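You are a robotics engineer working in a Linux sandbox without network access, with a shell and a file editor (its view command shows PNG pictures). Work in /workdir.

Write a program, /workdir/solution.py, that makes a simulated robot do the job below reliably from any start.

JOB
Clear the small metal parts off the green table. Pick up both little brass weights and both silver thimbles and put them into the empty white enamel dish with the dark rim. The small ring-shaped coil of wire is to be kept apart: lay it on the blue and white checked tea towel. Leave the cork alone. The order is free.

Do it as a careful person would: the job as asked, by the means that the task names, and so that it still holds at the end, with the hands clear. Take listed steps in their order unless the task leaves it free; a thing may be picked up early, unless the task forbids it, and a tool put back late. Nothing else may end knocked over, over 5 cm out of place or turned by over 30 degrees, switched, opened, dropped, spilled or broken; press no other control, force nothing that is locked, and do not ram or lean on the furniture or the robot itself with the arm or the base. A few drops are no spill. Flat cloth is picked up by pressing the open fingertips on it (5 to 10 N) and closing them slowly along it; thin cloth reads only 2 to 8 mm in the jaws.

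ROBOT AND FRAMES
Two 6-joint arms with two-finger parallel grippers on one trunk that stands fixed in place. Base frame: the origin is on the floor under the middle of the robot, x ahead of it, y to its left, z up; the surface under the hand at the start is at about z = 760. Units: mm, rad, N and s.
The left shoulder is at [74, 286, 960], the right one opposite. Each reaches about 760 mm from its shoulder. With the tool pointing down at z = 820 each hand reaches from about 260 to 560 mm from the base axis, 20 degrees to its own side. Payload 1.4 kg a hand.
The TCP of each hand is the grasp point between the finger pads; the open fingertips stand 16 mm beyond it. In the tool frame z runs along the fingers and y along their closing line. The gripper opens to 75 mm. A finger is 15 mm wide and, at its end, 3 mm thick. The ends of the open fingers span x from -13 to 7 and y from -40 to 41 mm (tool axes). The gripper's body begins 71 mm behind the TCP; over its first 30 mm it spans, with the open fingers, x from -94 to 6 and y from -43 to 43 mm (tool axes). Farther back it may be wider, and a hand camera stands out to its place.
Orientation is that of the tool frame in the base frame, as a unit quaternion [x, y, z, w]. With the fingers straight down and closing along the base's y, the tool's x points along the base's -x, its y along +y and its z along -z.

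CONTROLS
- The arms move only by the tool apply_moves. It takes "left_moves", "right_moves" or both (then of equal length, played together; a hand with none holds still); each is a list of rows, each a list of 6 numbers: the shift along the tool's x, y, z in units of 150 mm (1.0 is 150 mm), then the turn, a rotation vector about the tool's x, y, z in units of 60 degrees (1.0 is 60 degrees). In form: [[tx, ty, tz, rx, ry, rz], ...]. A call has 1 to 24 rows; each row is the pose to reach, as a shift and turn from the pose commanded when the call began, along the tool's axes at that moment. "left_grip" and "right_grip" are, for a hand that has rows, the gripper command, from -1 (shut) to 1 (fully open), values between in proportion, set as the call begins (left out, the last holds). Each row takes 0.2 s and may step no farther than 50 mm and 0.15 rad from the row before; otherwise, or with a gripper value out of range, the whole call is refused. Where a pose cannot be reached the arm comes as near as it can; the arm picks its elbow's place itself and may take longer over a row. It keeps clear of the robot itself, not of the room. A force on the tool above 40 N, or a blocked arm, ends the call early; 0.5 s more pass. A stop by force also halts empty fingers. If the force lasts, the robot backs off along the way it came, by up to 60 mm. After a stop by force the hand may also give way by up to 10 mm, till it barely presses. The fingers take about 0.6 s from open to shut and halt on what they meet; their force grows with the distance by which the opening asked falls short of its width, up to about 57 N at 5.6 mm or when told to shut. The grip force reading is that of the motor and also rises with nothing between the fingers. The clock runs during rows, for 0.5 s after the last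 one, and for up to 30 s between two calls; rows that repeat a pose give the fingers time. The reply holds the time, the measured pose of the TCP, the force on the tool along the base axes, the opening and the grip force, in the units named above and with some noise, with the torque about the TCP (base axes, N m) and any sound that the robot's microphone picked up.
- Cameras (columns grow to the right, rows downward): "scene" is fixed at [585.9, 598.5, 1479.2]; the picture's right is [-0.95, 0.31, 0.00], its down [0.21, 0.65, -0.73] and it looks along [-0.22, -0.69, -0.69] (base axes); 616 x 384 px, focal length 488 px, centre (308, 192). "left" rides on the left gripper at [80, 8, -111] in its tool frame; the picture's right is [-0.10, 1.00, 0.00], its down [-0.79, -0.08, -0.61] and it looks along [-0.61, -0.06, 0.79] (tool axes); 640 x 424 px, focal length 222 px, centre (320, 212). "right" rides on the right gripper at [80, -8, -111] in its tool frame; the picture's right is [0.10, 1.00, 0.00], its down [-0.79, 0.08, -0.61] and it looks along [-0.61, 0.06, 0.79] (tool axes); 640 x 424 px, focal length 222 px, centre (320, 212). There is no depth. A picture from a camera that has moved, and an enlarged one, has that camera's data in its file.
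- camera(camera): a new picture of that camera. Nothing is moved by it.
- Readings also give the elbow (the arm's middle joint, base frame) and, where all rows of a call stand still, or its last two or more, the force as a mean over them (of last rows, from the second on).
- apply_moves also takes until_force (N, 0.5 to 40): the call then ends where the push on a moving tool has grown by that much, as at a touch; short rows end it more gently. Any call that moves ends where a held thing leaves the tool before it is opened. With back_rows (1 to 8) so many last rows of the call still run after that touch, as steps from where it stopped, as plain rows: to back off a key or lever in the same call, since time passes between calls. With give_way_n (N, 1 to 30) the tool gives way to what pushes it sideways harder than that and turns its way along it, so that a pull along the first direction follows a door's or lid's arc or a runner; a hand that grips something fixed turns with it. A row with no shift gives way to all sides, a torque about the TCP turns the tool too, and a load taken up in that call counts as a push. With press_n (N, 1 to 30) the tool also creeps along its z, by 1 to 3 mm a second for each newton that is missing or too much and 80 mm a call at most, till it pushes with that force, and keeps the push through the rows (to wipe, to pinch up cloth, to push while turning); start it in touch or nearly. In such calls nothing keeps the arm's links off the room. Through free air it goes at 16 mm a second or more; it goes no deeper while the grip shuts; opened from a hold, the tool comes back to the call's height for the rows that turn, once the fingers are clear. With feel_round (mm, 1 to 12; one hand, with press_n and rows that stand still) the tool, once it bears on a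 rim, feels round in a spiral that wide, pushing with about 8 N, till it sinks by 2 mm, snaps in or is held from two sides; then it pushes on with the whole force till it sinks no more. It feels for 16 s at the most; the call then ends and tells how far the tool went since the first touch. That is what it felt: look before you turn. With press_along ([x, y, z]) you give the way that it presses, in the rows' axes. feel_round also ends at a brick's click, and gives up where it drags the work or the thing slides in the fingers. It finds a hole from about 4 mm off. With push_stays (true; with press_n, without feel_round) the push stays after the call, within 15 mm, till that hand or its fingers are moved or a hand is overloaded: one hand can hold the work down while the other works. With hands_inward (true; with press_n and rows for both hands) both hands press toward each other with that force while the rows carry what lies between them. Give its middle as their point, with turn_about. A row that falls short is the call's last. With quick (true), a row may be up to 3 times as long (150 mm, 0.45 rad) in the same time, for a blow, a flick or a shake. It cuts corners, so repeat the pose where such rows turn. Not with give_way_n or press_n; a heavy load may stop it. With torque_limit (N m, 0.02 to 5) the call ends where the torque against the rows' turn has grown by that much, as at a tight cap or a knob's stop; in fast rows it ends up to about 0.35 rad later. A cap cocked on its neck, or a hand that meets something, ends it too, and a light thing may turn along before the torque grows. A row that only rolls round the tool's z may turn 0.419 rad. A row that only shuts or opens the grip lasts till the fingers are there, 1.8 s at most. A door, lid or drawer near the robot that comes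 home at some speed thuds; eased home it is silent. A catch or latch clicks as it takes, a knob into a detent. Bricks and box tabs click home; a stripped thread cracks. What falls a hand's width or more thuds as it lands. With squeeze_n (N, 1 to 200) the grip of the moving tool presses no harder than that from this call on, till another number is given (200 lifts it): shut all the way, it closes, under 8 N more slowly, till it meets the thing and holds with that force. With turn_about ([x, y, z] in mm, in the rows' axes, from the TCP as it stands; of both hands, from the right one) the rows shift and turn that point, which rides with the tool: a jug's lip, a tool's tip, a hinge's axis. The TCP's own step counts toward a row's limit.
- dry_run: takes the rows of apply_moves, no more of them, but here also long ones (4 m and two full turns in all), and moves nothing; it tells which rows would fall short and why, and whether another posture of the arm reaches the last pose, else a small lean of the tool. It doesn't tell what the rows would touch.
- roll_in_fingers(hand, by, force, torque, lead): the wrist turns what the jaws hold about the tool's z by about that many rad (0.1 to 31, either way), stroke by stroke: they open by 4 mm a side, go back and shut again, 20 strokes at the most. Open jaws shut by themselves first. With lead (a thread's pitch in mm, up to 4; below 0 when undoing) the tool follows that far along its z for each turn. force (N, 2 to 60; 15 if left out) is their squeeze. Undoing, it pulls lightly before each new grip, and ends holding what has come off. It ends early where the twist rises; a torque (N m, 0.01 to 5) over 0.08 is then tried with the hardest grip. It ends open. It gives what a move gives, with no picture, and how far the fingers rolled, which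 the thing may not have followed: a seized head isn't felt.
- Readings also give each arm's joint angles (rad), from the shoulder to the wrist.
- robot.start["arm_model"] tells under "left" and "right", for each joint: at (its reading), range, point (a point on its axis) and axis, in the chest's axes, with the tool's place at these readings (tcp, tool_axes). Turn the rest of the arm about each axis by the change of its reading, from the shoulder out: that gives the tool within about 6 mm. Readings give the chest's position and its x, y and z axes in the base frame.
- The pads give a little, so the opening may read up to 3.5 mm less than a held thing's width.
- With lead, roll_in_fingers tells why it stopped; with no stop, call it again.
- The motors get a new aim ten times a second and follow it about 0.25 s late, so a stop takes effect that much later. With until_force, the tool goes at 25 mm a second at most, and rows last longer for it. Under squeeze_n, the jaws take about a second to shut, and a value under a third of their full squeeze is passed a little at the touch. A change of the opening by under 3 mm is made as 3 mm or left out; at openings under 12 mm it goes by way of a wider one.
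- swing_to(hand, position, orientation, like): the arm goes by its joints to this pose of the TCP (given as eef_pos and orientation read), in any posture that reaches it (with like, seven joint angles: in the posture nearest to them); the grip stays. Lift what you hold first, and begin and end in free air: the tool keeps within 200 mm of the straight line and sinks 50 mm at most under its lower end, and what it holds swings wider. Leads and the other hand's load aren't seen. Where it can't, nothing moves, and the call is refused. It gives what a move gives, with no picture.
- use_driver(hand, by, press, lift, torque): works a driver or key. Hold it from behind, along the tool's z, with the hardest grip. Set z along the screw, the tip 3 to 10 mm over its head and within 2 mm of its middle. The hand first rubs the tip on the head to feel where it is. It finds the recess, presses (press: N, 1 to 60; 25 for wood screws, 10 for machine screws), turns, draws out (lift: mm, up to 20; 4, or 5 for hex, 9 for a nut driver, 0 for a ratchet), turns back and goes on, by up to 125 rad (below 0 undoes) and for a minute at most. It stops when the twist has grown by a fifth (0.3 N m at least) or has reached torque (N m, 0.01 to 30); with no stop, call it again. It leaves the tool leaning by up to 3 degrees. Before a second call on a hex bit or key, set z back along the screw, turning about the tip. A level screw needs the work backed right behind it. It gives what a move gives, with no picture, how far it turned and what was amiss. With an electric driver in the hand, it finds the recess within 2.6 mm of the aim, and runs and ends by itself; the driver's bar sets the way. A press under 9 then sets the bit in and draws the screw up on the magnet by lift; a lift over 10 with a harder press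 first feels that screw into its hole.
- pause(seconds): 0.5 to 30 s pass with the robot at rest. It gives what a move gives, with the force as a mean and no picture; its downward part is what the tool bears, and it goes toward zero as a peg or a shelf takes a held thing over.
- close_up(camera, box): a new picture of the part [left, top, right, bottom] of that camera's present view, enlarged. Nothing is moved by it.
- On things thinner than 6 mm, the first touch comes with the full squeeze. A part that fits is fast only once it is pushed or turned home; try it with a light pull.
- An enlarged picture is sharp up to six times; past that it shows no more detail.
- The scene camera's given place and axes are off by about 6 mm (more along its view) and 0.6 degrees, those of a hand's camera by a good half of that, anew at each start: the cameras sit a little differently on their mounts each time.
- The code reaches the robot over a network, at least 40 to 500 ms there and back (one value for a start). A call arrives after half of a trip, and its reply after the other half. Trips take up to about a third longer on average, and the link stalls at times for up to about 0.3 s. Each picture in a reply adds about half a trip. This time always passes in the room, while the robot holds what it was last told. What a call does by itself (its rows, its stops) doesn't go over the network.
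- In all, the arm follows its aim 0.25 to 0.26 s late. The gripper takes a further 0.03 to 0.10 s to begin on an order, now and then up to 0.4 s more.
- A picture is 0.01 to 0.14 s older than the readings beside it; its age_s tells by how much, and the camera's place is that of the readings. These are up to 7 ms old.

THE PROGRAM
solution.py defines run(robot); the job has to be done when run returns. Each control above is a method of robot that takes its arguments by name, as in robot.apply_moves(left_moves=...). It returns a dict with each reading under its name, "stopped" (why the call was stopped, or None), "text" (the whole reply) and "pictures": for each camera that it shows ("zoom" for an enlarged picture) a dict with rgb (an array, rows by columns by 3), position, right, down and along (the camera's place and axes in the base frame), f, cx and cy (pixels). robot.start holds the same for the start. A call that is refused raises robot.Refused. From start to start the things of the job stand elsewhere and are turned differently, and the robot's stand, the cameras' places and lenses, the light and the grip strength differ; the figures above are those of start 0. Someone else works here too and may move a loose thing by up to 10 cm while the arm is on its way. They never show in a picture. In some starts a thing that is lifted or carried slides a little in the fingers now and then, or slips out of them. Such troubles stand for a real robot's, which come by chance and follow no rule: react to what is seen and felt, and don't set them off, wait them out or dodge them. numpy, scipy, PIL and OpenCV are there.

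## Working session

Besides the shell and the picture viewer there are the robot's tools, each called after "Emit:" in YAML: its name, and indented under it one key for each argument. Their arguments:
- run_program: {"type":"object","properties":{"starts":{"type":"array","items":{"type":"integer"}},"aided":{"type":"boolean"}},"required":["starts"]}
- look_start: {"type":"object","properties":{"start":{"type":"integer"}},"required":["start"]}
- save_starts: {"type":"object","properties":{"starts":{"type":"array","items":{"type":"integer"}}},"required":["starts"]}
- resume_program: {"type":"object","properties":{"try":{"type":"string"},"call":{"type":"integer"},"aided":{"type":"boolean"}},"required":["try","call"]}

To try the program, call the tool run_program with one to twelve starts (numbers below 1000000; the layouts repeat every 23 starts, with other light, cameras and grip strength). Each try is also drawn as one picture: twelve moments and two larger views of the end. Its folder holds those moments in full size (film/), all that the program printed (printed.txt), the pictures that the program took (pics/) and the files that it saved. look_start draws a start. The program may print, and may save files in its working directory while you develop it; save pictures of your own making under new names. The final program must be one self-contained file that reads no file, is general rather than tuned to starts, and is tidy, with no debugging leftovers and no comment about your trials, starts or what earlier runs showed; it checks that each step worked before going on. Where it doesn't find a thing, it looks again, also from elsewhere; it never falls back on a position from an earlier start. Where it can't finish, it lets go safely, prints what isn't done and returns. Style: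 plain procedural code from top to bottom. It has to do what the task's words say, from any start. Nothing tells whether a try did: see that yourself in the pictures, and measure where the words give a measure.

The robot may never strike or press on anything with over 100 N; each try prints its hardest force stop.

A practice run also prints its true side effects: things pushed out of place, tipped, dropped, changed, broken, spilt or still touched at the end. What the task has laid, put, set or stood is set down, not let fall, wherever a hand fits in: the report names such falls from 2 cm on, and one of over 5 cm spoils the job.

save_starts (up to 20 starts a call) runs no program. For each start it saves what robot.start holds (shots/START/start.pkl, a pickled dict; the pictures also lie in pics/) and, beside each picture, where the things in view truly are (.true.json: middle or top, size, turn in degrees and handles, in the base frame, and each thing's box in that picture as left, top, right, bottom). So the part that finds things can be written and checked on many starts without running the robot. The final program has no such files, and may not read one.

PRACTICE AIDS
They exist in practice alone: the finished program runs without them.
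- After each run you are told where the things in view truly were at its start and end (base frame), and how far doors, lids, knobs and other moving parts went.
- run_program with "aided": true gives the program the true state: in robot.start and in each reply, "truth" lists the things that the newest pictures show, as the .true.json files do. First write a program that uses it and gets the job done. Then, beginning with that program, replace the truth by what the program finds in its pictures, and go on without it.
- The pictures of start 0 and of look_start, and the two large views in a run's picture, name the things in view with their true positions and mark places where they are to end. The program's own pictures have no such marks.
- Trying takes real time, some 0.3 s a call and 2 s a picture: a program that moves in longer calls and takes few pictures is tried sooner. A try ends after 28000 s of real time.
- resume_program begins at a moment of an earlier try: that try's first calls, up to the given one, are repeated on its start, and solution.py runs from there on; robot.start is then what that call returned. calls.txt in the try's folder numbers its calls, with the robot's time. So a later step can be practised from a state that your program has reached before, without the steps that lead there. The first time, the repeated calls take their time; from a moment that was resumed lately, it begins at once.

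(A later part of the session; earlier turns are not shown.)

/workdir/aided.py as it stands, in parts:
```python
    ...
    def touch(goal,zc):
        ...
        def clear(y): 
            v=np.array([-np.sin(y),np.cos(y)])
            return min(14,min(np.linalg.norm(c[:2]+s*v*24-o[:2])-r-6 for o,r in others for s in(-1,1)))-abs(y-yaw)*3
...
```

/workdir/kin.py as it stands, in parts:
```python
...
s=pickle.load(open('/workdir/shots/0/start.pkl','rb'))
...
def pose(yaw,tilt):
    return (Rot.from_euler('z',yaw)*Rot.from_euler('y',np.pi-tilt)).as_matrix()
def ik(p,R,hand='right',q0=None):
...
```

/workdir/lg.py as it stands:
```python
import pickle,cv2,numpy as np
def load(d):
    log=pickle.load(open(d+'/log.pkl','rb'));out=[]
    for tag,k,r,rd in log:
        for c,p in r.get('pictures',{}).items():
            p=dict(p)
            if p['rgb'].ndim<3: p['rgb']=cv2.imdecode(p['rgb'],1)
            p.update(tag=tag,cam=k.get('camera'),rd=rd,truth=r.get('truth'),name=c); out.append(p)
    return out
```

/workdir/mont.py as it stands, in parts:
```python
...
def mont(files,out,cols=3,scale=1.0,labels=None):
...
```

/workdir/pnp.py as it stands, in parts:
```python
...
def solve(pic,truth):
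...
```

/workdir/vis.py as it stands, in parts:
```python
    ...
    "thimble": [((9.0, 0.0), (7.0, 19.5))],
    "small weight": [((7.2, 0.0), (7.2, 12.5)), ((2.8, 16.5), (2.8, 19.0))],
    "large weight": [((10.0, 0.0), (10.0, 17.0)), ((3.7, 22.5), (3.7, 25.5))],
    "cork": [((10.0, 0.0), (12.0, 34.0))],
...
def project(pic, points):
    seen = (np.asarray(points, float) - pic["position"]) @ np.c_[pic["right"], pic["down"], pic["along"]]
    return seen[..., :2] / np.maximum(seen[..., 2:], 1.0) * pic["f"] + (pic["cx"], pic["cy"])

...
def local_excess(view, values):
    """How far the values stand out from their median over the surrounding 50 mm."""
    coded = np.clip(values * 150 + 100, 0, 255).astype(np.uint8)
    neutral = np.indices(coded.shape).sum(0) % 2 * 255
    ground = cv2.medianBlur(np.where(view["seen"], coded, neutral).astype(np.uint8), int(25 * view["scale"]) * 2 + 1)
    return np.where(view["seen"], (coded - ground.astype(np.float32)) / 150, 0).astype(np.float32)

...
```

View /workdir/my/s1.png

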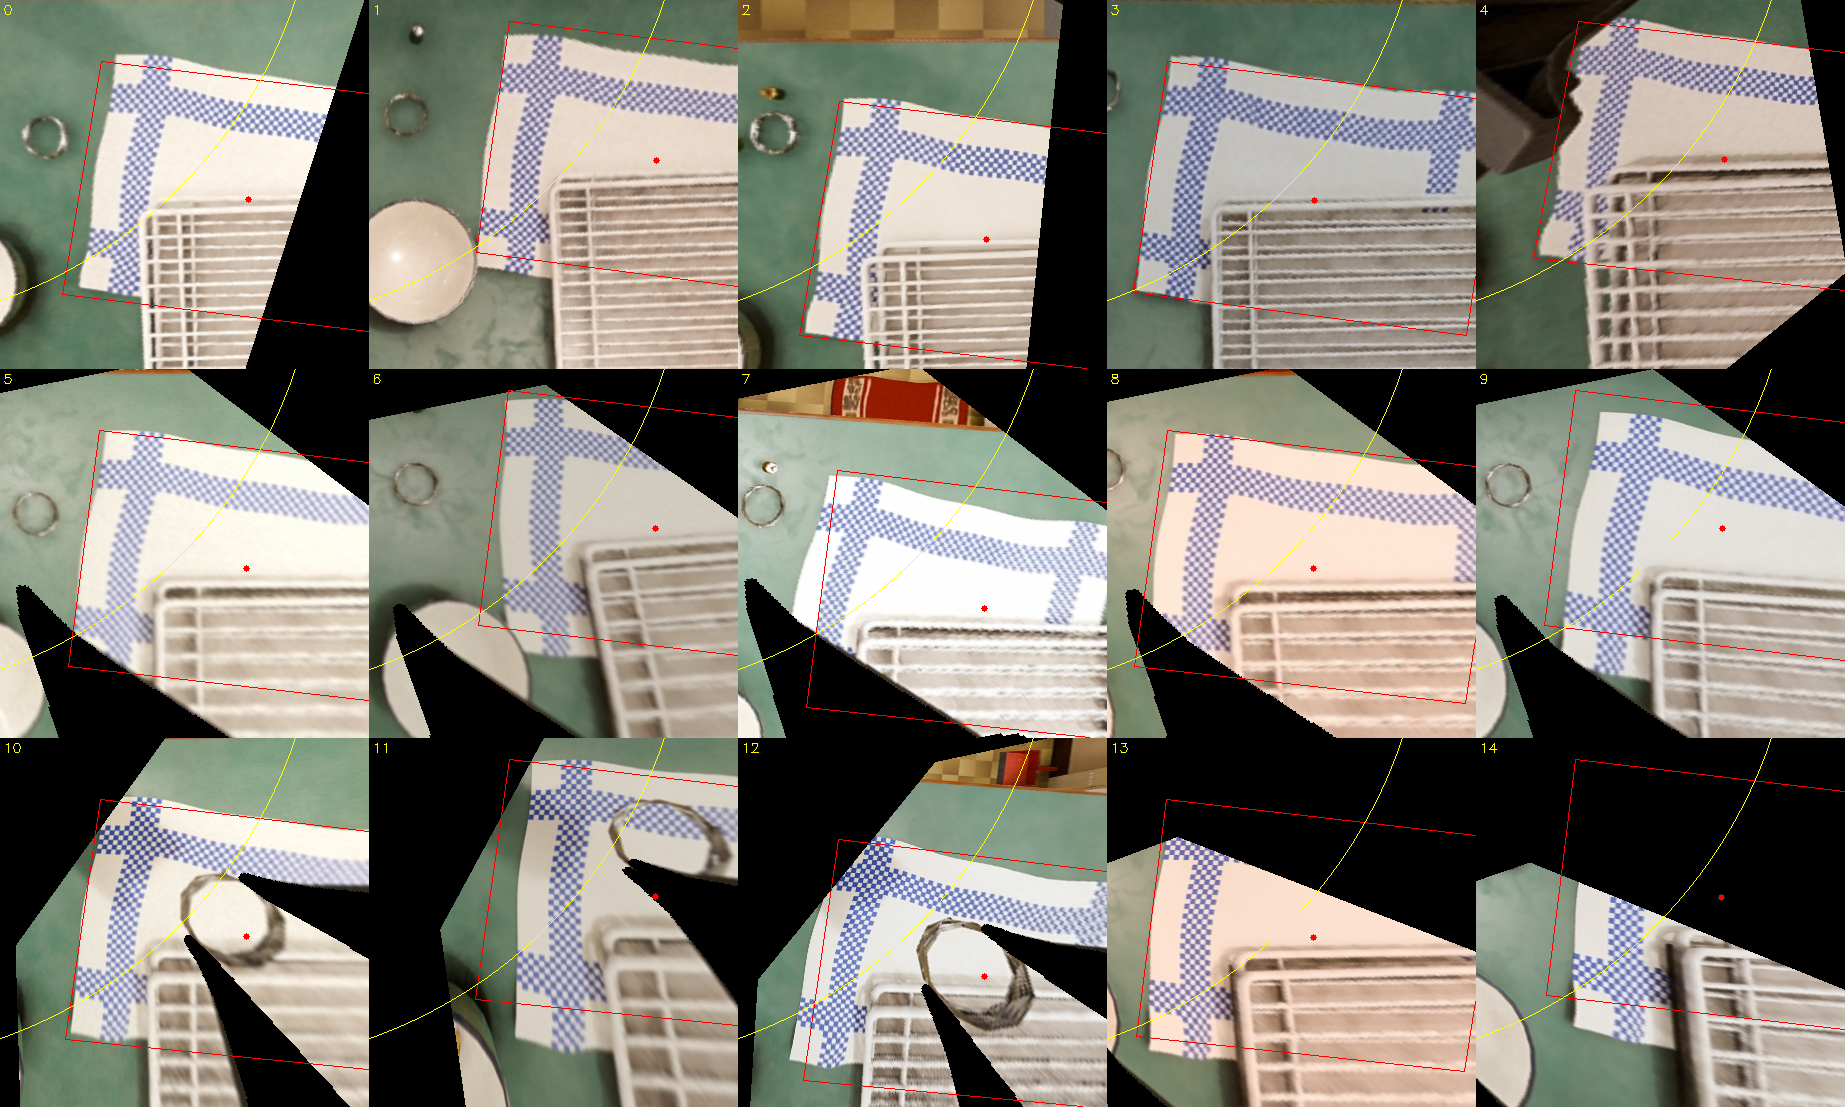

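```bash
cd /workdir && cat > t2.py <<'E'
from kin import *
import json,glob
for r in [450,500,550,600,625,650,675,700,720]:
    for z in (778,):
        for t in np.arange(0,70,1.):
            q,e=ik(np.array([60+r,-300,z]),pose(0,np.radians(t)))
            if e<.3: break
        q2,_=ik(np.array([60+r,-300,z]),pose(0,np.radians(t+3)))
        print(r,z,t,q.round(2),q2.round(2))
print(s['arm_model']['right']['range'])
SH=np.array([60,-300])
for i in range(23):
    T={}
    for k in(i,i+23):
      for f in glob.glob(f'shots/{k}/pics/*.true.json'):
        for t in json.load(open(f))['things']: T[(t['name'],round(t['centre'][0]/8),round(t['centre'][1]/8))]=t
    T=list(T.values()); D=[t for t in T if t['name']=='nut dish']
    if not D: continue
    d=np.array(D[0]['centre'][:2]); r=np.linalg.norm(d-SH); u=(d-SH)/r; v=np.array([-u[1],u[0]])
    P=[t for t in T if t['name'] in('thimble','fifty gram weight','twenty gram weight','coil of wire')]
    rel=[(t['name'][:2],int((t['centre'][:2]-d)@u),int((t['centre'][:2]-d)@v)) for t in P]
    oth=min((np.linalg.norm(np.array(a['centre'][:2])-b['centre'][:2])-b['size'][1]/2,b['name']) for a in P for b in T if b not in P and 'size' in b and b['name']!='nut dish')
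    print(i,int(r),[x for x in rel if -230<x[1] and abs(x[2])<90],int(oth[0]),oth[1],int(max(np.linalg.norm(t['centre'][:2]-SH) for t in P)))
E
python t2.py
```

```text
450 778 0.0 [-0.    1.07  1.02  1.05  1.57 -0.  ] [-0.    1.    1.14  0.95  1.57 -0.  ]
500 778 3.0 [-0.    1.39  0.38  1.32  1.57 -0.  ] [-0.    1.22  0.7   1.11  1.57 -0.  ]
550 778 15.0 [-0.    1.36  0.42  1.1   1.57 -0.  ] [-0.    1.22  0.72  0.89  1.57 -0.  ]
600 778 27.0 [-0.    1.36  0.47  0.84  1.57 -0.  ] [-0.    1.23  0.74  0.65  1.57 -0.  ]
625 778 33.0 [-0.    1.38  0.46  0.72  1.57 -0.  ] [-0.    1.26  0.73  0.53  1.57 -0.  ]
650 778 39.0 [-0.    1.42  0.42  0.62  1.57 -0.  ] [-0.    1.3   0.7   0.41  1.57 -0.  ]
675 778 46.0 [-0.    1.43  0.46  0.45  1.57 -0.  ] [-0.    1.33  0.7   0.26  1.57 -0.  ]
700 778 53.0 [-0.    1.5   0.39  0.32  1.57 -0.  ] [-0.    1.39  0.65  0.12  1.57 -0.  ]
720 778 60.0 [-0.    1.54  0.4   0.16  1.57 -0.  ] [-0.    1.45  0.62 -0.03  1.57 -0.  ]
[[-2.58309, 3.01942], [-1.53589, 2.05949], [0.0, 0.0], [0.03491, 3.05433], [-1.53589, 1.53589], [0.03491, 3.10669], [-2.05949, 2.05949]]
0 572 [('th', -228, -65), ('fi', -225, 42), ('tw', -228, -10)] 138 coffee pot 530
1 535 [('th', -208, -41)] 181 saucer 368
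2 570 [('th', -171, -74), ('tw', -187, 6)] 148 saucer 419
3 583 [('th', -223, -33), ('th', -152, -54)] 182 saucer 434
4 580 [('th', -220, -67), ('tw', -142, -22)] 190 saucer 484
5 533 [('co', -176, 88), ('th', -212, -21)] 199 saucer 367
6 621 [] 140 coffee pot 522
7 615 [('th', -194, -69)] 127 saucer 503
8 552 [('th', -203, 60), ('th', -197, -58)] 188 saucer 425
9 575 [('co', -144, 23)] 135 coffee pot 558
10 551 [('fi', -160, 33)] 247 saucer 398
11 550 [('th', -193, -50)] 140 saucer 384
12 567 [('co', -175, 83)] 154 saucer 401
13 542 [('co', -181, 9)] 194 saucer 361
14 559 [('co', -138, 47), ('tw', -147, -25)] 180 saucer 423
15 559 [] 222 saucer 475
16 537 [('th', -122, 58)] 267 saucer 419
17 550 [('co', -104, 73), ('tw', -205, 58)] 258 coffee pot 573
18 560 [('th', -194, -24)] 230 saucer 442
19 580 [('th', -147, 1)] 204 saucer 432Traceback (most recent call last):
  File "/workdir/t2.py", line 22, in <module>
    oth=min((np.linalg.norm(np.array(a['centre'][:2])-b['centre'][:2])-b['size'][1]/2,b['name']) for a in P for b in T if b not in P and 'size' in b and b['name']!='nut dish')
ValueError: min() iterable argument is empty
```

```bash
cd /workdir && cat > main.py <<'E'
"""Put two brass weights and two thimbles into the enamel dish, and lay the wire coil on the tea towel.

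The right hand does the work and the left arm is parked aside. The arm's readings are only roughly
true, so every pick and every set-down is aimed by the hand's own camera from close by, and heights
are found by touch. Lengths are in mm and angles in degrees.
"""
import cv2
import numpy as np
from scipy.optimize import least_squares
from scipy.spatial.transform import Rotation

TABLE_Z = 760.0
UP = np.array([0.0, 0.0, 1.0])
ROUND = np.array([(np.cos(a), np.sin(a)) for a in np.linspace(0, 2 * np.pi, 20, endpoint=False)])

# Round things as pieces, each with the (radius, height) of its lower and its upper end.
SHAPES = {
    "thimble": [((9.0, 0.0), (7.0, 19.5))],
    "small weight": [((7.2, 0.0), (7.2, 12.5)), ((2.8, 16.5), (2.8, 19.0))],
    "large weight": [((10.0, 0.0), (10.0, 17.0)), ((3.7, 22.5), (3.7, 25.5))],
    "cork": [((10.5, 0.0), (12.0, 34.0))],
    "coil": [((26.0, 4.0), (26.0, 6.0)), ((21.5, 5.0), (21.5, 7.0))],
}
DISH_PARTS = ("thimble", "small weight", "large weight")
PARTS_WANTED = 4
RIM_RADIUS, RIM_HEIGHT, DISH_FLOOR = 71.0, 41.0, 4.0
# Places in the dish, best first, as (away from the shoulder, to the left) from its middle.
SLOTS = [(12, -19), (12, 19), (-16, -19), (-16, 19), (-2, 0), (30, 0), (-2, -36), (-2, 36), (-28, 0)]

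# The right arm: its upright shoulder axis, and the outward tilt of the tool that a distance from it takes.
SHOULDER = np.array([60.0, -300.0])
REACH, REACH_TILT = (470, 500, 600, 650, 720), (0, 8, 31, 43, 63)
# The hand in tool axes: finger cross sections as (z, x of the sloping edge, thickness), and the camera's lower side.
FINGER = [(16, -7, 3), (1, -18, 4), (-14, -33, 6), (-29, -52, 11), (-44, -94, 18), (-66, -94, 29)]
FINGER_FRONT = 7
CAMERA_BOX = [(x, y, z) for x, z in ((63, -124), (97, -98), (111, -116)) for y in (-21, 0, 21)]
FULL_OPENING = 75.0
SQUEEZE = 20
CARRY_HEIGHT = 60

# Poses as (position, yaw, tilt): parking places for the left hand, and lookouts for the right one.
PARKING = [((200, 480, 1000), 52, 0), ((280, 420, 1000), 23, 0)]
LOOKOUTS = [((290, -270, 1000), 0, 0), ((300, -40, 1000), 15, 0), ((500, -180, 970), 12, 16)]
MORE_LOOKOUTS = [((450, -400, 960), -10, 8), ((600, -290, 950), 0, 30), ((540, -50, 950), 25, 28),
                 ((380, 70, 960), 45, 10), ((250, -90, 940), -25, 0), ((260, -440, 960), -20, 0)]


# ---------------------------------------------------------------- geometry

def tool_turn(yaw, tilt):
    """Fingers down, leaning by tilt toward the heading yaw, and closing along a level line."""
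    return Rotation.from_euler("ZY", (yaw, 180 - tilt), degrees=True)


def bearing(place):
    return np.degrees(np.arctan2(place[1] - SHOULDER[1], place[0] - SHOULDER[0]))


def distance(a, b):
    return np.hypot(a[0] - b[0], a[1] - b[1])


def tilt_to_reach(place):
    return np.interp(distance(place, SHOULDER), REACH, REACH_TILT)


def grasp_position(foot, turn):
    """The TCP that has a thing standing at foot between the pads, and the fingertips on its ground."""
    position = foot - turn.apply((0, 0, 8))
    position[2] = foot[2] - turn.apply((FINGER_FRONT, 0, FINGER[0][0]))[2]
    return position


def finger_sections(opening, side):
    return np.array([[(x, side * (opening / 2 + y), z) for x in (edge, FINGER_FRONT) for y in (0, thickness)]
                     for z, edge, thickness in FINGER], float)


def camera_axes(pic):
    return np.array([pic["right"], pic["down"], pic["along"]], float)


def project(pic, points):
    seen = (np.asarray(points, float) - pic["position"]) @ camera_axes(pic).T
    return seen[..., :2] / np.maximum(seen[..., 2:], 1.0) * pic["f"] + (pic["cx"], pic["cy"])


def rays_through(pic, pixels):
    pixels = np.atleast_2d(pixels)
    rays = np.c_[(pixels - (pic["cx"], pic["cy"])) / pic["f"], np.ones(len(pixels))] @ camera_axes(pic)
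    return rays / np.linalg.norm(rays, axis=1, keepdims=True)


# ---------------------------------------------------------------- pictures

def blur(image, sigma):
    return cv2.GaussianBlur(image.astype(np.float32), (0, 0), sigma)


def widen(image, radius):
    size = 2 * int(radius) + 1
    return cv2.dilate(image, cv2.getStructuringElement(cv2.MORPH_ELLIPSE, (size, size)))


def hand_mask(pic):
    """The pixels that the gripper, and what it holds, hide."""
    position, turn, opening, holding = pic["hand"]
    pieces = [[(x, y, z) for x in (-94, FINGER_FRONT) for y in (-70, 70) for z in (-56, -125)]]
    if holding:
        pieces.append([(*(opening / 2 + 5) * spoke, z) for spoke in ROUND for z in (-5, 26)])
    for side in (-1, 1):
        sections = finger_sections(opening, side)
        pieces += [np.vstack(pair) for pair in zip(sections, sections[1:])]
    mask = np.zeros(pic["rgb"].shape[:2], np.uint8)
    for piece in pieces:
        cv2.fillConvexPoly(mask, cv2.convexHull(project(pic, position + turn.apply(piece)).astype(np.int32)), 1)
    return widen(mask, pic["f"] / 100)


def camera_shift(pic):
    """How far the camera sits from its given place, in tool axes, judged by the open fingertips; or None."""
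    position, turn, opening, _ = pic["hand"]
    light = np.log(pic["rgb"][..., 1].astype(np.float32) + 10)
    light = np.minimum(light, np.median(light))
    weight, moment = np.zeros((3, 3)), np.zeros(3)
    for side in (-1, 1):
        corners = position + turn.apply(finger_sections(opening, side)[:3].reshape(-1, 3))
        tip, tip_in_stamp = corners[2:4].mean(0), np.array([45, 20])
        outline = project(pic, corners) - project(pic, tip) + tip_in_stamp - 0.5
        stamp = cv2.fillConvexPoly(np.ones((90, 90), np.float32), cv2.convexHull(np.rint(outline).astype(np.int32)), 0)
        left, top = np.maximum(project(pic, tip) - tip_in_stamp - 50, 0).astype(int)
        scores = cv2.matchTemplate(light[top:top + 190, left:left + 190], stamp, cv2.TM_CCOEFF_NORMED)
        _, score, _, best = cv2.minMaxLoc(scores)
        if score < 0.8:
            return None
        ray = rays_through(pic, tip_in_stamp + (left, top) + best)[0]
        across = np.eye(3) - np.outer(ray, ray)
        weight += across
        moment += across @ tip
    shift = turn.inv().apply(np.linalg.solve(weight, moment) - pic["position"])
    return shift if np.linalg.norm(shift) < 20 else None


def top_view(pic, centre, half, level, scale):
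    """The picture redrawn on a level square of the room: rows along x, columns along y, scale cells a mm."""
    corner = np.asarray(centre[:2], float) - half
    steps = np.arange(int(2 * half * scale) + 1) / scale
    x, y = np.meshgrid(corner[0] + steps, corner[1] + steps, indexing="ij")
    where = project(pic, np.dstack([x, y, np.full_like(x, level)])).astype(np.float32) - 0.5
    pixels_per_cell = pic["f"] / np.linalg.norm(np.r_[centre[:2], level] - pic["position"]) / scale
    rgb = blur(pic["rgb"], max(0.5, 0.4 * pixels_per_cell))
    return {"rgb": cv2.remap(rgb, where, None, cv2.INTER_LINEAR, borderMode=cv2.BORDER_REPLICATE),
            "seen": cv2.remap(1 - hand_mask(pic), where, None, cv2.INTER_NEAREST) > 0,
            "corner": corner, "scale": scale, "level": level, "eye": pic["position"]}


def to_view(view, points):
    rays = np.asarray(points, float) - view["eye"]
    flat = view["eye"][:2] + rays[..., :2] * (view["level"] - view["eye"][2]) / rays[..., 2:]
    return (flat - view["corner"]) * view["scale"]


def from_view(view, cell, z):
    flat = view["corner"] + np.asarray(cell, float) / view["scale"]
    share = (z - view["eye"][2]) / (view["level"] - view["eye"][2])
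    return np.r_[view["eye"][:2] + (flat - view["eye"][:2]) * share, z]


def steepness(view, values):
    """The change of the values per mm."""
    return np.linalg.norm(np.gradient(blur(values, 0.8 * view["scale"])), axis=0) * view["scale"]


def local_excess(view, values):
    """How far the values stand out from their median over the surrounding 50 mm."""
    coded = np.clip(values * 150 + 100, 0, 255).astype(np.uint8)
    neutral = np.indices(coded.shape).sum(0) % 2 * 255
    ground = cv2.medianBlur(np.where(view["seen"], coded, neutral).astype(np.uint8), int(25 * view["scale"]) * 2 + 1)
    return np.where(view["seen"], (coded - ground.astype(np.float32)) / 150, 0).astype(np.float32)


def edge_field(view):
    """For each cell the direction of its edge as a doubled angle, near unit length where the edge is clear."""
    scale = view["scale"]
    down, across = (scale * d for d in np.gradient(blur(np.log(view["rgb"] + 20), 0.4 * scale), axis=(0, 1)))
    dd, aa, da = (blur((a * b).sum(2), 0.6 * scale) for a, b in ((down, down), (across, across), (down, across)))
    grain = 6 * np.percentile((dd + aa)[view["seen"]], 35) + 1e-4 if view["seen"].any() else 1
    return (np.dstack([dd - aa, 2 * da]) * (view["seen"] / (dd + aa + grain))[..., None]).astype(np.float32)


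def part_view(pic, centre, half):
    """A top view with the cues that tell metal parts from their ground."""
    view = top_view(pic, centre, half, TABLE_Z + 10, float(np.clip(170 / half, 1.2, 2)))
    red, green, blue = np.log(blur(view["rgb"], 0.5 * view["scale"]) + 8).transpose(2, 0, 1)
    view["warm"] = local_excess(view, red - green)
    view["brass"] = np.clip((local_excess(view, green - blue) - 0.1) / 0.2, 0, 1)
    view["foreign"] = np.clip((view["warm"] - 0.05) / 0.1, 0, 1)
    view["plain"] = view["seen"] & (red - green < 0.15) & (steepness(view, green) < 0.04)
    view["edges"] = edge_field(view)
    return view


# ---------------------------------------------------------------- finding things

def outlines(view, kind, foot, axis):
    """The closed lines that a thing shows in the view: each piece's silhouette, and the body's visible end."""
    (low, _), (high, length) = SHAPES[kind][0]
    middle = foot + UP * (length / 2 if axis[2] else (low + high) / 2)
    spokes = ROUND @ np.linalg.svd([axis])[2][1:]
    ends = [[to_view(view, middle + (height - length / 2) * axis + radius * spokes) for radius, height in piece]
            for piece in SHAPES[kind]]
    silhouettes = [cv2.convexHull(np.vstack(pair).astype(np.float32))[:, 0] for pair in ends]
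    return silhouettes + [ends[0][int(axis @ (view["eye"] - middle) > 0)]]


def match_outline(view, kind, foot, axis, reach):
    """Slide a thing's outline over the view, up to reach from foot, and return its best place and score."""
    scale, lines = view["scale"], outlines(view, kind, foot, axis)
    low = np.floor(np.vstack(lines).min(0) - 6 * scale).astype(int)
    size = np.ceil(np.vstack(lines).max(0) + 6 * scale).astype(int) - low
    stamp, body = np.zeros((*size, 2), np.float32), np.zeros(size, np.float32)
    for line in lines:
        corners = np.rint(line - low).astype(np.int32)[:, ::-1]
        cv2.fillConvexPoly(body, corners, 1)
        angles = 2 * np.arctan2(*(np.roll(line, 1, axis=0) - line).T[::-1])
        for a, b, angle in zip(corners.tolist(), np.roll(corners, 1, axis=0).tolist(), angles.tolist()):
            cv2.line(stamp, a, b, (-np.cos(angle), -np.sin(angle)))
    pad = int(reach * scale)
    cut = np.float32([[1, 0, pad - low[1]], [0, 1, pad - low[0]]])

    def share(cue, template):
        patch = cv2.warpAffine(view[cue], cut, (size[::-1] + 2 * pad).tolist(), flags=cv2.INTER_NEAREST)
        return cv2.matchTemplate(patch, template, cv2.TM_CCORR) / np.atleast_3d(template).any(2).sum()

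    scores = share("edges", stamp) - 0.6 * share("foreign", widen(body, 6 * scale) - widen(body, 2 * scale))
    if kind == "thimble":
        scores -= 0.3 * share("brass", body)
    elif kind != "coil":
        scores += 0.4 * (share("brass", body) - 0.5)
    best = np.array(np.unravel_index(scores.argmax(), scores.shape))
    found = from_view(view, to_view(view, foot + 10 * UP) + best - pad, foot[2] + 10) - 10 * UP
    return {"kind": kind, "foot": found, "axis": axis, "score": float(scores.max())}


def identify(view, foot, reach, kinds):
    """The best match among these kinds, standing, upside down or lying."""
    lying = [np.r_[spoke, 0] for spoke in ROUND]
    fits = [match_outline(view, kind, foot, axis, reach)
            for kind in kinds for axis in [UP] + [-UP] * (kind == "thimble") + lying]
    return max(fits, key=lambda fit: fit["score"] + 0.04 * max(fit["axis"][2], 0))


def on_circle(view, image, cell, radius):
    cells = np.clip(np.rint(cell + radius * view["scale"] * ROUND), 0, len(image) - 1).astype(int)
    return image[cells[:, 0], cells[:, 1]]


def find_things(pic, centre, half):
    """The coil, and the weights, thimbles and corks that show as warm spots on the plain table; best first."""
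    view = part_view(pic, centre, half)
    coil = match_outline(view, "coil", np.r_[centre[:2], TABLE_Z], UP, half)
    things = [coil] if coil["score"] > 0.58 else []
    warm = blur(view["warm"].clip(-0.05, 0.3), 2.5 * view["scale"])
    spots = np.argwhere((warm > 0.05) & (warm >= widen(warm, 10 * view["scale"])) & view["seen"])
    tried = []
    for cell in spots:
        foot = from_view(view, cell, TABLE_Z + 15) - 15 * UP
        if (distance(foot, SHOULDER) > REACH[-1] + 40 or any(distance(foot, other) < 6 for other in tried)
                or any(thing["kind"] == "coil" and distance(foot, thing["foot"]) < 32 for thing in things)
                or warm[tuple(cell)] < np.percentile(on_circle(view, warm, cell, 17), 65) + 0.05
                or on_circle(view, view["plain"], cell, 24).sum() < 0.5 * max(10, on_circle(view, view["seen"], cell, 24).sum())):
            continue
        tried.append(foot)
        things.append(identify(view, foot, 10, DISH_PARTS + ("cork",)))
    return distinct([thing for thing in things if thing["score"] > 0.45], 13)


def distinct(things, apart):
    """The things by falling score, without those that repeat a better one."""
    kept = []
    for thing in sorted(things, key=lambda thing: -thing["score"]):
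        if all(distance(thing["foot"], other["foot"]) > apart for other in kept):
            kept.append(thing)
    return kept


def find_in_dish(pic, dish):
    """The parts that lie on the dish's floor."""
    view = part_view(pic, dish, 80)
    cells = np.indices(view["seen"].shape).transpose(1, 2, 0)
    rim = to_view(view, dish + RIM_HEIGHT * UP + (RIM_RADIUS - 4) * np.c_[ROUND, np.zeros(len(ROUND))])
    inside = cv2.fillConvexPoly(np.zeros(cells.shape[:2], np.float32), np.rint(rim[:, ::-1]).astype(np.int32), 1)
    view["edges"] *= inside[..., None]
    view["foreign"] *= 0
    parts = []
    for _ in range(PARTS_WANTED):
        rough = identify(view, dish + DISH_FLOOR * UP, 50, DISH_PARTS)
        part = identify(view, rough["foot"], 4, DISH_PARTS)
        if part["score"] < 0.4:
            break
        parts.append(part)
        for line in outlines(view, part["kind"], part["foot"], part["axis"]):
            for cue in ("edges", "brass"):
                corners = np.rint(line[:, ::-1]).astype(np.int32)
                cv2.fillConvexPoly(view[cue], corners, 0)
                cv2.polylines(view[cue], [corners], True, 0, int(3 * view["scale"]))
    return parts


def fit_rim(pic, pixels):
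    """Fit a nearly level circle of the dish's size and height to the pixels; return its centre and a score."""
    eye, rays, rim_z = pic["position"], rays_through(pic, pixels), TABLE_Z + RIM_HEIGHT
    spans = np.linalg.norm(rays[:, None] - rays, axis=2)
    middle = rays[list(np.unravel_index(spans.argmax(), spans.shape))].sum(0)
    away = 2 * RIM_RADIUS / spans.max()
    circle = np.r_[eye + away * middle / np.linalg.norm(middle), 0, 0]
    if abs(circle[2] - rim_z) > 0.2 * away or distance(circle, SHOULDER) > REACH[-1] + 130:
        return circle[:3], 0

    def angles_and_gaps(circle):
        plane = np.c_[RIM_RADIUS * np.array([(1, 0), (0, 1), circle[3:]]), circle[:3] - eye]
        x, y, radius = np.linalg.solve(plane, rays.T)
        return np.arctan2(y, x), (np.hypot(x, y) - radius) * away

    def misfit(circle, tolerance):
        return np.r_[angles_and_gaps(circle)[1] / tolerance, (circle[2] - rim_z) / (3 + 0.04 * away), circle[3:] / 0.06]

    for loss in ("soft_l1", "cauchy"):
        angles = angles_and_gaps(circle)[0] - np.arctan2(middle[1], middle[0])
        foreshortening = max((eye[2] - circle[2]) / away, 0.2)
        tolerance = 0.016 * np.hypot(np.cos(angles) / foreshortening, np.sin(angles))
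        circle = least_squares(misfit, circle, loss=loss, x_scale=(10, 10, 10, 0.05, 0.05), max_nfev=30, args=[tolerance]).x
    errors = misfit(circle, tolerance)
    on_rim = np.abs(errors[:-3]) < 2.5
    covered = len(set(angles_and_gaps(circle)[0][on_rim] // (np.pi / 9))) / 18
    return circle[:3], min(covered, on_rim.mean() + 0.1) - 0.15 * max(0, np.linalg.norm(errors[-3:]) - 2.5)


def find_dish(pic):
    """The dish as a white patch inside a dark rim: its foot and a score, which is 0 if it doesn't show."""
    white = blur(pic["rgb"].min(2), 0.7)
    rim_darkness = (255 - widen(255 - pic["rgb"].max(2), 3)) / (widen(white, 3) + 1)
    hidden = widen(np.pad(hand_mask(pic)[1:-1, 1:-1], 1, constant_values=1), 2)
    fits = [(None, 0)]
    for level in (80, 105, 130, 160, 190):
        for contour in cv2.findContours((white > level).astype(np.uint8), cv2.RETR_LIST, cv2.CHAIN_APPROX_NONE)[0]:
            hull = cv2.convexHull(contour)
            if -cv2.contourArea(contour, oriented=True) < max(0.004 * pic["f"] ** 2, 0.65 * cv2.contourArea(hull)):
                continue
            pixels = np.array([(column, row) for column, row in contour[::len(contour) // 150 + 1, 0].tolist()
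                               if not hidden[row, column] and cv2.pointPolygonTest(hull, (column, row), True) < 2])
            if len(pixels) >= 30 and np.median(rim_darkness[pixels[:, 1], pixels[:, 0]]) < 0.56:
                centre, score = fit_rim(pic, pixels + 0.5)
                if score > 0.6:
                    fits.append((np.r_[centre[:2], TABLE_Z], score))
    return max(fits, key=lambda fit: fit[1])


def find_towel(pic, centre, half, preferred):
    """A spot on the checked towel, clear of its edges and of what lies on it, and the free radius around it."""
    view = top_view(pic, centre, half, TABLE_Z, 1.0)
    red, green, blue = np.log(view["rgb"] + 8).transpose(2, 0, 1)
    bluish = local_excess(view, blue - red - green + red)
    checks = ((blue - green > 0.08) & (blue > np.log(90)) & view["seen"]).astype(np.uint8)
    checks = (blur(checks, 5) > 0.25).astype(np.uint8)
    beside = (widen(checks, 14) > widen(checks, 6)) & view["seen"]
    if checks.sum() < 2000 or not beside.any():
        return None, 0
    white = np.percentile(green[beside], 70)
    warmth = np.median((red - green)[beside & (green >= white)])
    cloth = (green > white - 0.35) & (red - green > warmth - 0.06) & (steepness(view, green) < 0.025)
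    cloth = cloth | (widen(checks, 4) > 0)
    barred = (~cloth & view["seen"]).astype(np.uint8)
    barred = (blur(barred, 2) > 0.35) & view["seen"]
    room = cv2.distanceTransform((~barred).astype(np.uint8), cv2.DIST_L2, 5)
    in_sight = cv2.distanceTransform(np.pad(view["seen"][1:-1, 1:-1], 1).astype(np.uint8), cv2.DIST_L2, 5)
    to_checks = cv2.distanceTransform(1 - checks, cv2.DIST_L2, 5)
    room = np.minimum(room, in_sight + 45) * (in_sight > 10) * (to_checks < room + 10)
    x, y = np.indices(room.shape) + view["corner"][:, None, None]
    best = np.unravel_index((np.minimum(room, 80) - 0.15 * distance((x, y), preferred)).argmax(), room.shape)
    return np.array([x[best], y[best], TABLE_Z]), min(room[best], 80)
E
cat > ds.py <<'E'
from lg import *; from mont import mont; from main import *
import main,glob,time
NM={'thimble':'thimble','fifty gram weight':'large weight','twenty gram weight':'small weight','coil of wire':'coil','cork':'cork'}
DIRS=sorted(glob.glob('runs/00[678]*'))
def pics(d,tags=None):
    P=load(d); sh=np.zeros(3); tr=None
    for p in P:
        rd=p['rd']
        for k in('position','right','down','along'): p[k]=np.array(p[k],float)
        if p['cam']!='right': continue
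        p['hand']=(np.array(rd['right_eef_pos']),Rotation.from_quat(rd['right_orientation']),rd['right_opening'],p['tag'].startswith(('before','held')))
        if p['tag']=='tips': sh=camera_shift(p)
        p['position']=p['position']+p['hand'][1].apply(sh)
        if p['name']!='zoom': tr=p['truth']
        p['tr']=tr or []
        if tags is None or p['tag'] in tags: yield p
def draw(view,fits,col=(0,0,255),im=None):
    if im is None: im=(view['rgb'][...,::-1]*np.where(view['seen'],1,.5)[...,None]).astype(np.uint8).copy()
    for fit in fits:
        for l in outlines(view,fit['kind'],fit['foot'],fit['axis']): cv2.polylines(im,[np.rint(l[:,::-1]).astype(np.int32)],True,col,1)
    return im
def crop(p,f,half=32,size=80):
    v=top_view(p,f['foot'],half,760,size/2/half); return draw(v,[f])
def aim(p):
    ray=rays_through(p,[320,212])[0]; return p['position']+ray*(770-p['position'][2])/ray[2]
E
cat > t3.py <<'E'
from ds import *
import pickle,sys
from multiprocessing import Pool
cv2.setNumThreads(1)
def work(d):
    out=[]
    for p in pics(d,('survey_z','hover1_z','hover2_z')):
        for f in find_things(p,aim(p),{'survey_z':240,'hover1_z':120,'hover2_z':50}[p['tag']]):
            t=[(distance(t['centre'],f['foot']),NM[t['name']],t.get('tilt')) for t in p['tr'] if t['name'] in NM and (t['name'][:4]=='coil')==(f['kind']=='coil')]
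            f.update(lab=min(t,default=(999,'',0)),tag=p['tag'],d=d,im=crop(p,f)); out.append(f)
    return out
if __name__=='__main__':
    t=time.time(); o=sum(Pool(2).map(work,DIRS),[]); pickle.dump(o,open('my/c.pkl','wb')); print(len(o),time.time()-t)
    ims=[];lab=[]
    for tag in('survey_z','hover1_z','hover2_z'):
        s=sorted([f for f in o if f['tag']==tag],key=lambda f:-f['score'])
        good=lambda f:f['lab'][0]<45 and f['lab'][1]!='cork'
        for k in SHAPES: 
            g=[f['score'] for f in s if good(f) and f['lab'][1]==k and f['lab'][2]<20]
            if g: print(tag,k,len(g),np.percentile(g,[0,10,50]).round(2))
        s=[f for f in s if not good(f)][:40]+[f for f in s if good(f) and (f['score']<.6 or f['lab'][2]>20 or f['kind']!=f['lab'][1])][:44]
        ims+=[f['im'] for f in s]; lab+=[f"{f['kind'][:3]}{f['score']*100:.0f}{'' if good(f) else 'X'}" for f in s]
        while len(ims)%22: ims.append(ims[0]*0); lab.append('')
    mont(ims,'my/s1.png',22,1,lab)
E
python t3.py
```

```text
544 432.7461543083191
survey_z thimble 90 [0.48 0.7  0.78]
survey_z small weight 45 [0.51 0.67 0.81]
survey_z large weight 37 [0.47 0.69 0.79]
survey_z coil 40 [0.58 0.63 0.72]
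hover1_z thimble 42 [0.48 0.69 0.77]
hover1_z small weight 26 [0.7  0.72 0.88]
hover1_z large weight 26 [0.54 0.69 0.84]
hover1_z coil 24 [0.59 0.62 0.74]
hover2_z thimble 37 [0.49 0.61 0.73]
hover2_z small weight 17 [0.8  0.9  0.94]
hover2_z large weight 15 [0.65 0.78 0.94]
hover2_z coil 15 [0.58 0.61 0.71]
```

View /workdir/my/s1.png

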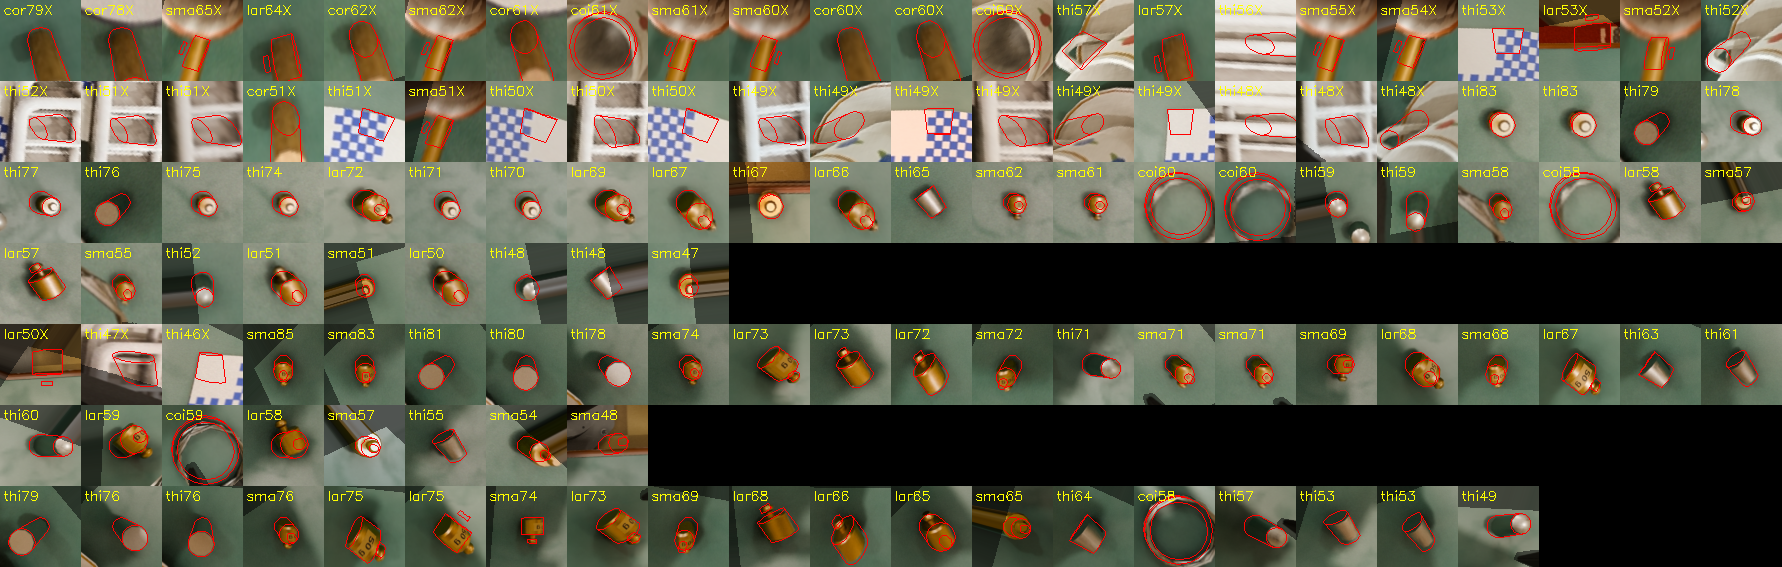

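```bash
cd /workdir && python - <<'E'
s=open('main.py').read()
s=s.replace('''    stamp, body = np.zeros((*size, 2), np.float32), np.zeros(size, np.float32)
    for line in lines:
        corners = np.rint(line - low).astype(np.int32)[:, ::-1]
        cv2.fillConvexPoly(body, corners, 1)
''','''    stamp, body, halo = np.zeros((*size, 2), np.float32), np.zeros(size, np.float32), np.zeros(size, np.float32)
    polygons = [np.rint(line[:, ::-1] - low[::-1]).astype(np.int32) for line in lines]
    cv2.polylines(halo, polygons, True, 1, int(12 * scale))
    cv2.polylines(halo, polygons, True, 0, int(4 * scale))
    for line, corners in zip(lines, polygons):
        cv2.fillConvexPoly(body, corners, 1)
''')
s=s.replace('''    scores = share("edges", stamp) - 0.6 * share("foreign", widen(body, 6 * scale) - widen(body, 2 * scale))
    if kind == "thimble":
        scores -= 0.3 * share("brass", body)
    elif kind != "coil":
        scores += 0.4 * (share("brass", body) - 0.5)
''','''    scores = share("edges", stamp)
    if kind != "coil":
        brass = share("brass", body)
        scores += -0.3 * brass if kind == "thimble" else 0.4 * (brass - 0.5)
        scores -= 0.6 * share("foreign", halo * (1 - body))
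''')
s=s.replace('''    lying = [np.r_[spoke, 0] for spoke in ROUND]
    fits = [match_outline(view, kind, foot, axis, reach)
            for kind in kinds for axis in [UP] + [-UP] * (kind == "thimble") + lying]
    return max(fits, key=lambda fit: fit["score"] + 0.04 * max(fit["axis"][2], 0))
''','''    fits = [match_outline(view, kind, foot, UP, reach) for kind in kinds]
    if all(fit["score"] < (0.7 if fit["kind"] == "thimble" else 0.87) for fit in fits):
        fits += [match_outline(view, kind, foot, np.r_[spoke, 0], reach) for kind in kinds for spoke in ROUND]
        fits.append(match_outline(view, "thimble", foot, -UP, reach))
    return max(fits, key=lambda fit: fit["score"] + 0.04 * max(fit["axis"][2], 0))
''')
s=s.replace('things = [coil] if coil["score"] > 0.58 else []','things = [coil] if coil["score"] > 0.6 else []')
s=s.replace('''    bluish = local_excess(view, blue - red - green + red)
''','')
open('main.py','w').write(s)
E
cat > t5.py <<'E'
from ds import *
ims=[];lab=[]
for d in DIRS[:10]:
    P=list(pics(d,('survey','before','after_z','final_z')))
    T=[t for p in P for t in p['tr'] if t['name']=='tea towel'][0]
    B=[p for p in P if p['tag']=='before' and p['hand'][0][1]>20]
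    for p,c,h,pre in [(P[0],(450,100),300,SHOULDER),(P[1],(450,100),300,SHOULDER)]+[(b,b['hand'][0],170,b['hand'][0][:2]+[15,20]) for b in B[:1]]:
        s,room=find_towel(p,c,h,pre)
        v=top_view(p,(430,110),150,760,.6); im=draw(v,[])
        if s is not None: cv2.circle(im,np.rint(to_view(v,s)[::-1]).astype(int).tolist(),int(room*.6),(0,0,255))
        ims.append(im); lab.append(f'{room:.0f}')
    while len(ims)%3: ims.append(im*0); lab.append('')
    for p in [p for p in P if p['tag']=='after_z' and p['hand'][0][1]<0][-1:]+[P[-1]]:
        x,q=find_dish(p)
        if x is None: x=np.array([*[t for t in p['tr'] if t['name']=='nut dish'][0]['centre'][:2],760])
        t=time.time(); f=find_in_dish(p,x); n=sum(t['name'] in NM and distance(t['centre'],x)<70 for t in p['tr'])
        ims.append(draw(top_view(p,x,75,780,1.2),f)); lab.append(f'{n}: '+' '.join(f"{g['kind'][0]}{g['score']*100:.0f}" for g in f))
    ims.append(im*0); lab.append(f'{time.time()-t:.1f}')
mont(ims,'my/s1.png',12,.9,lab)
E
python t5.py
```

```text
(no output)
```

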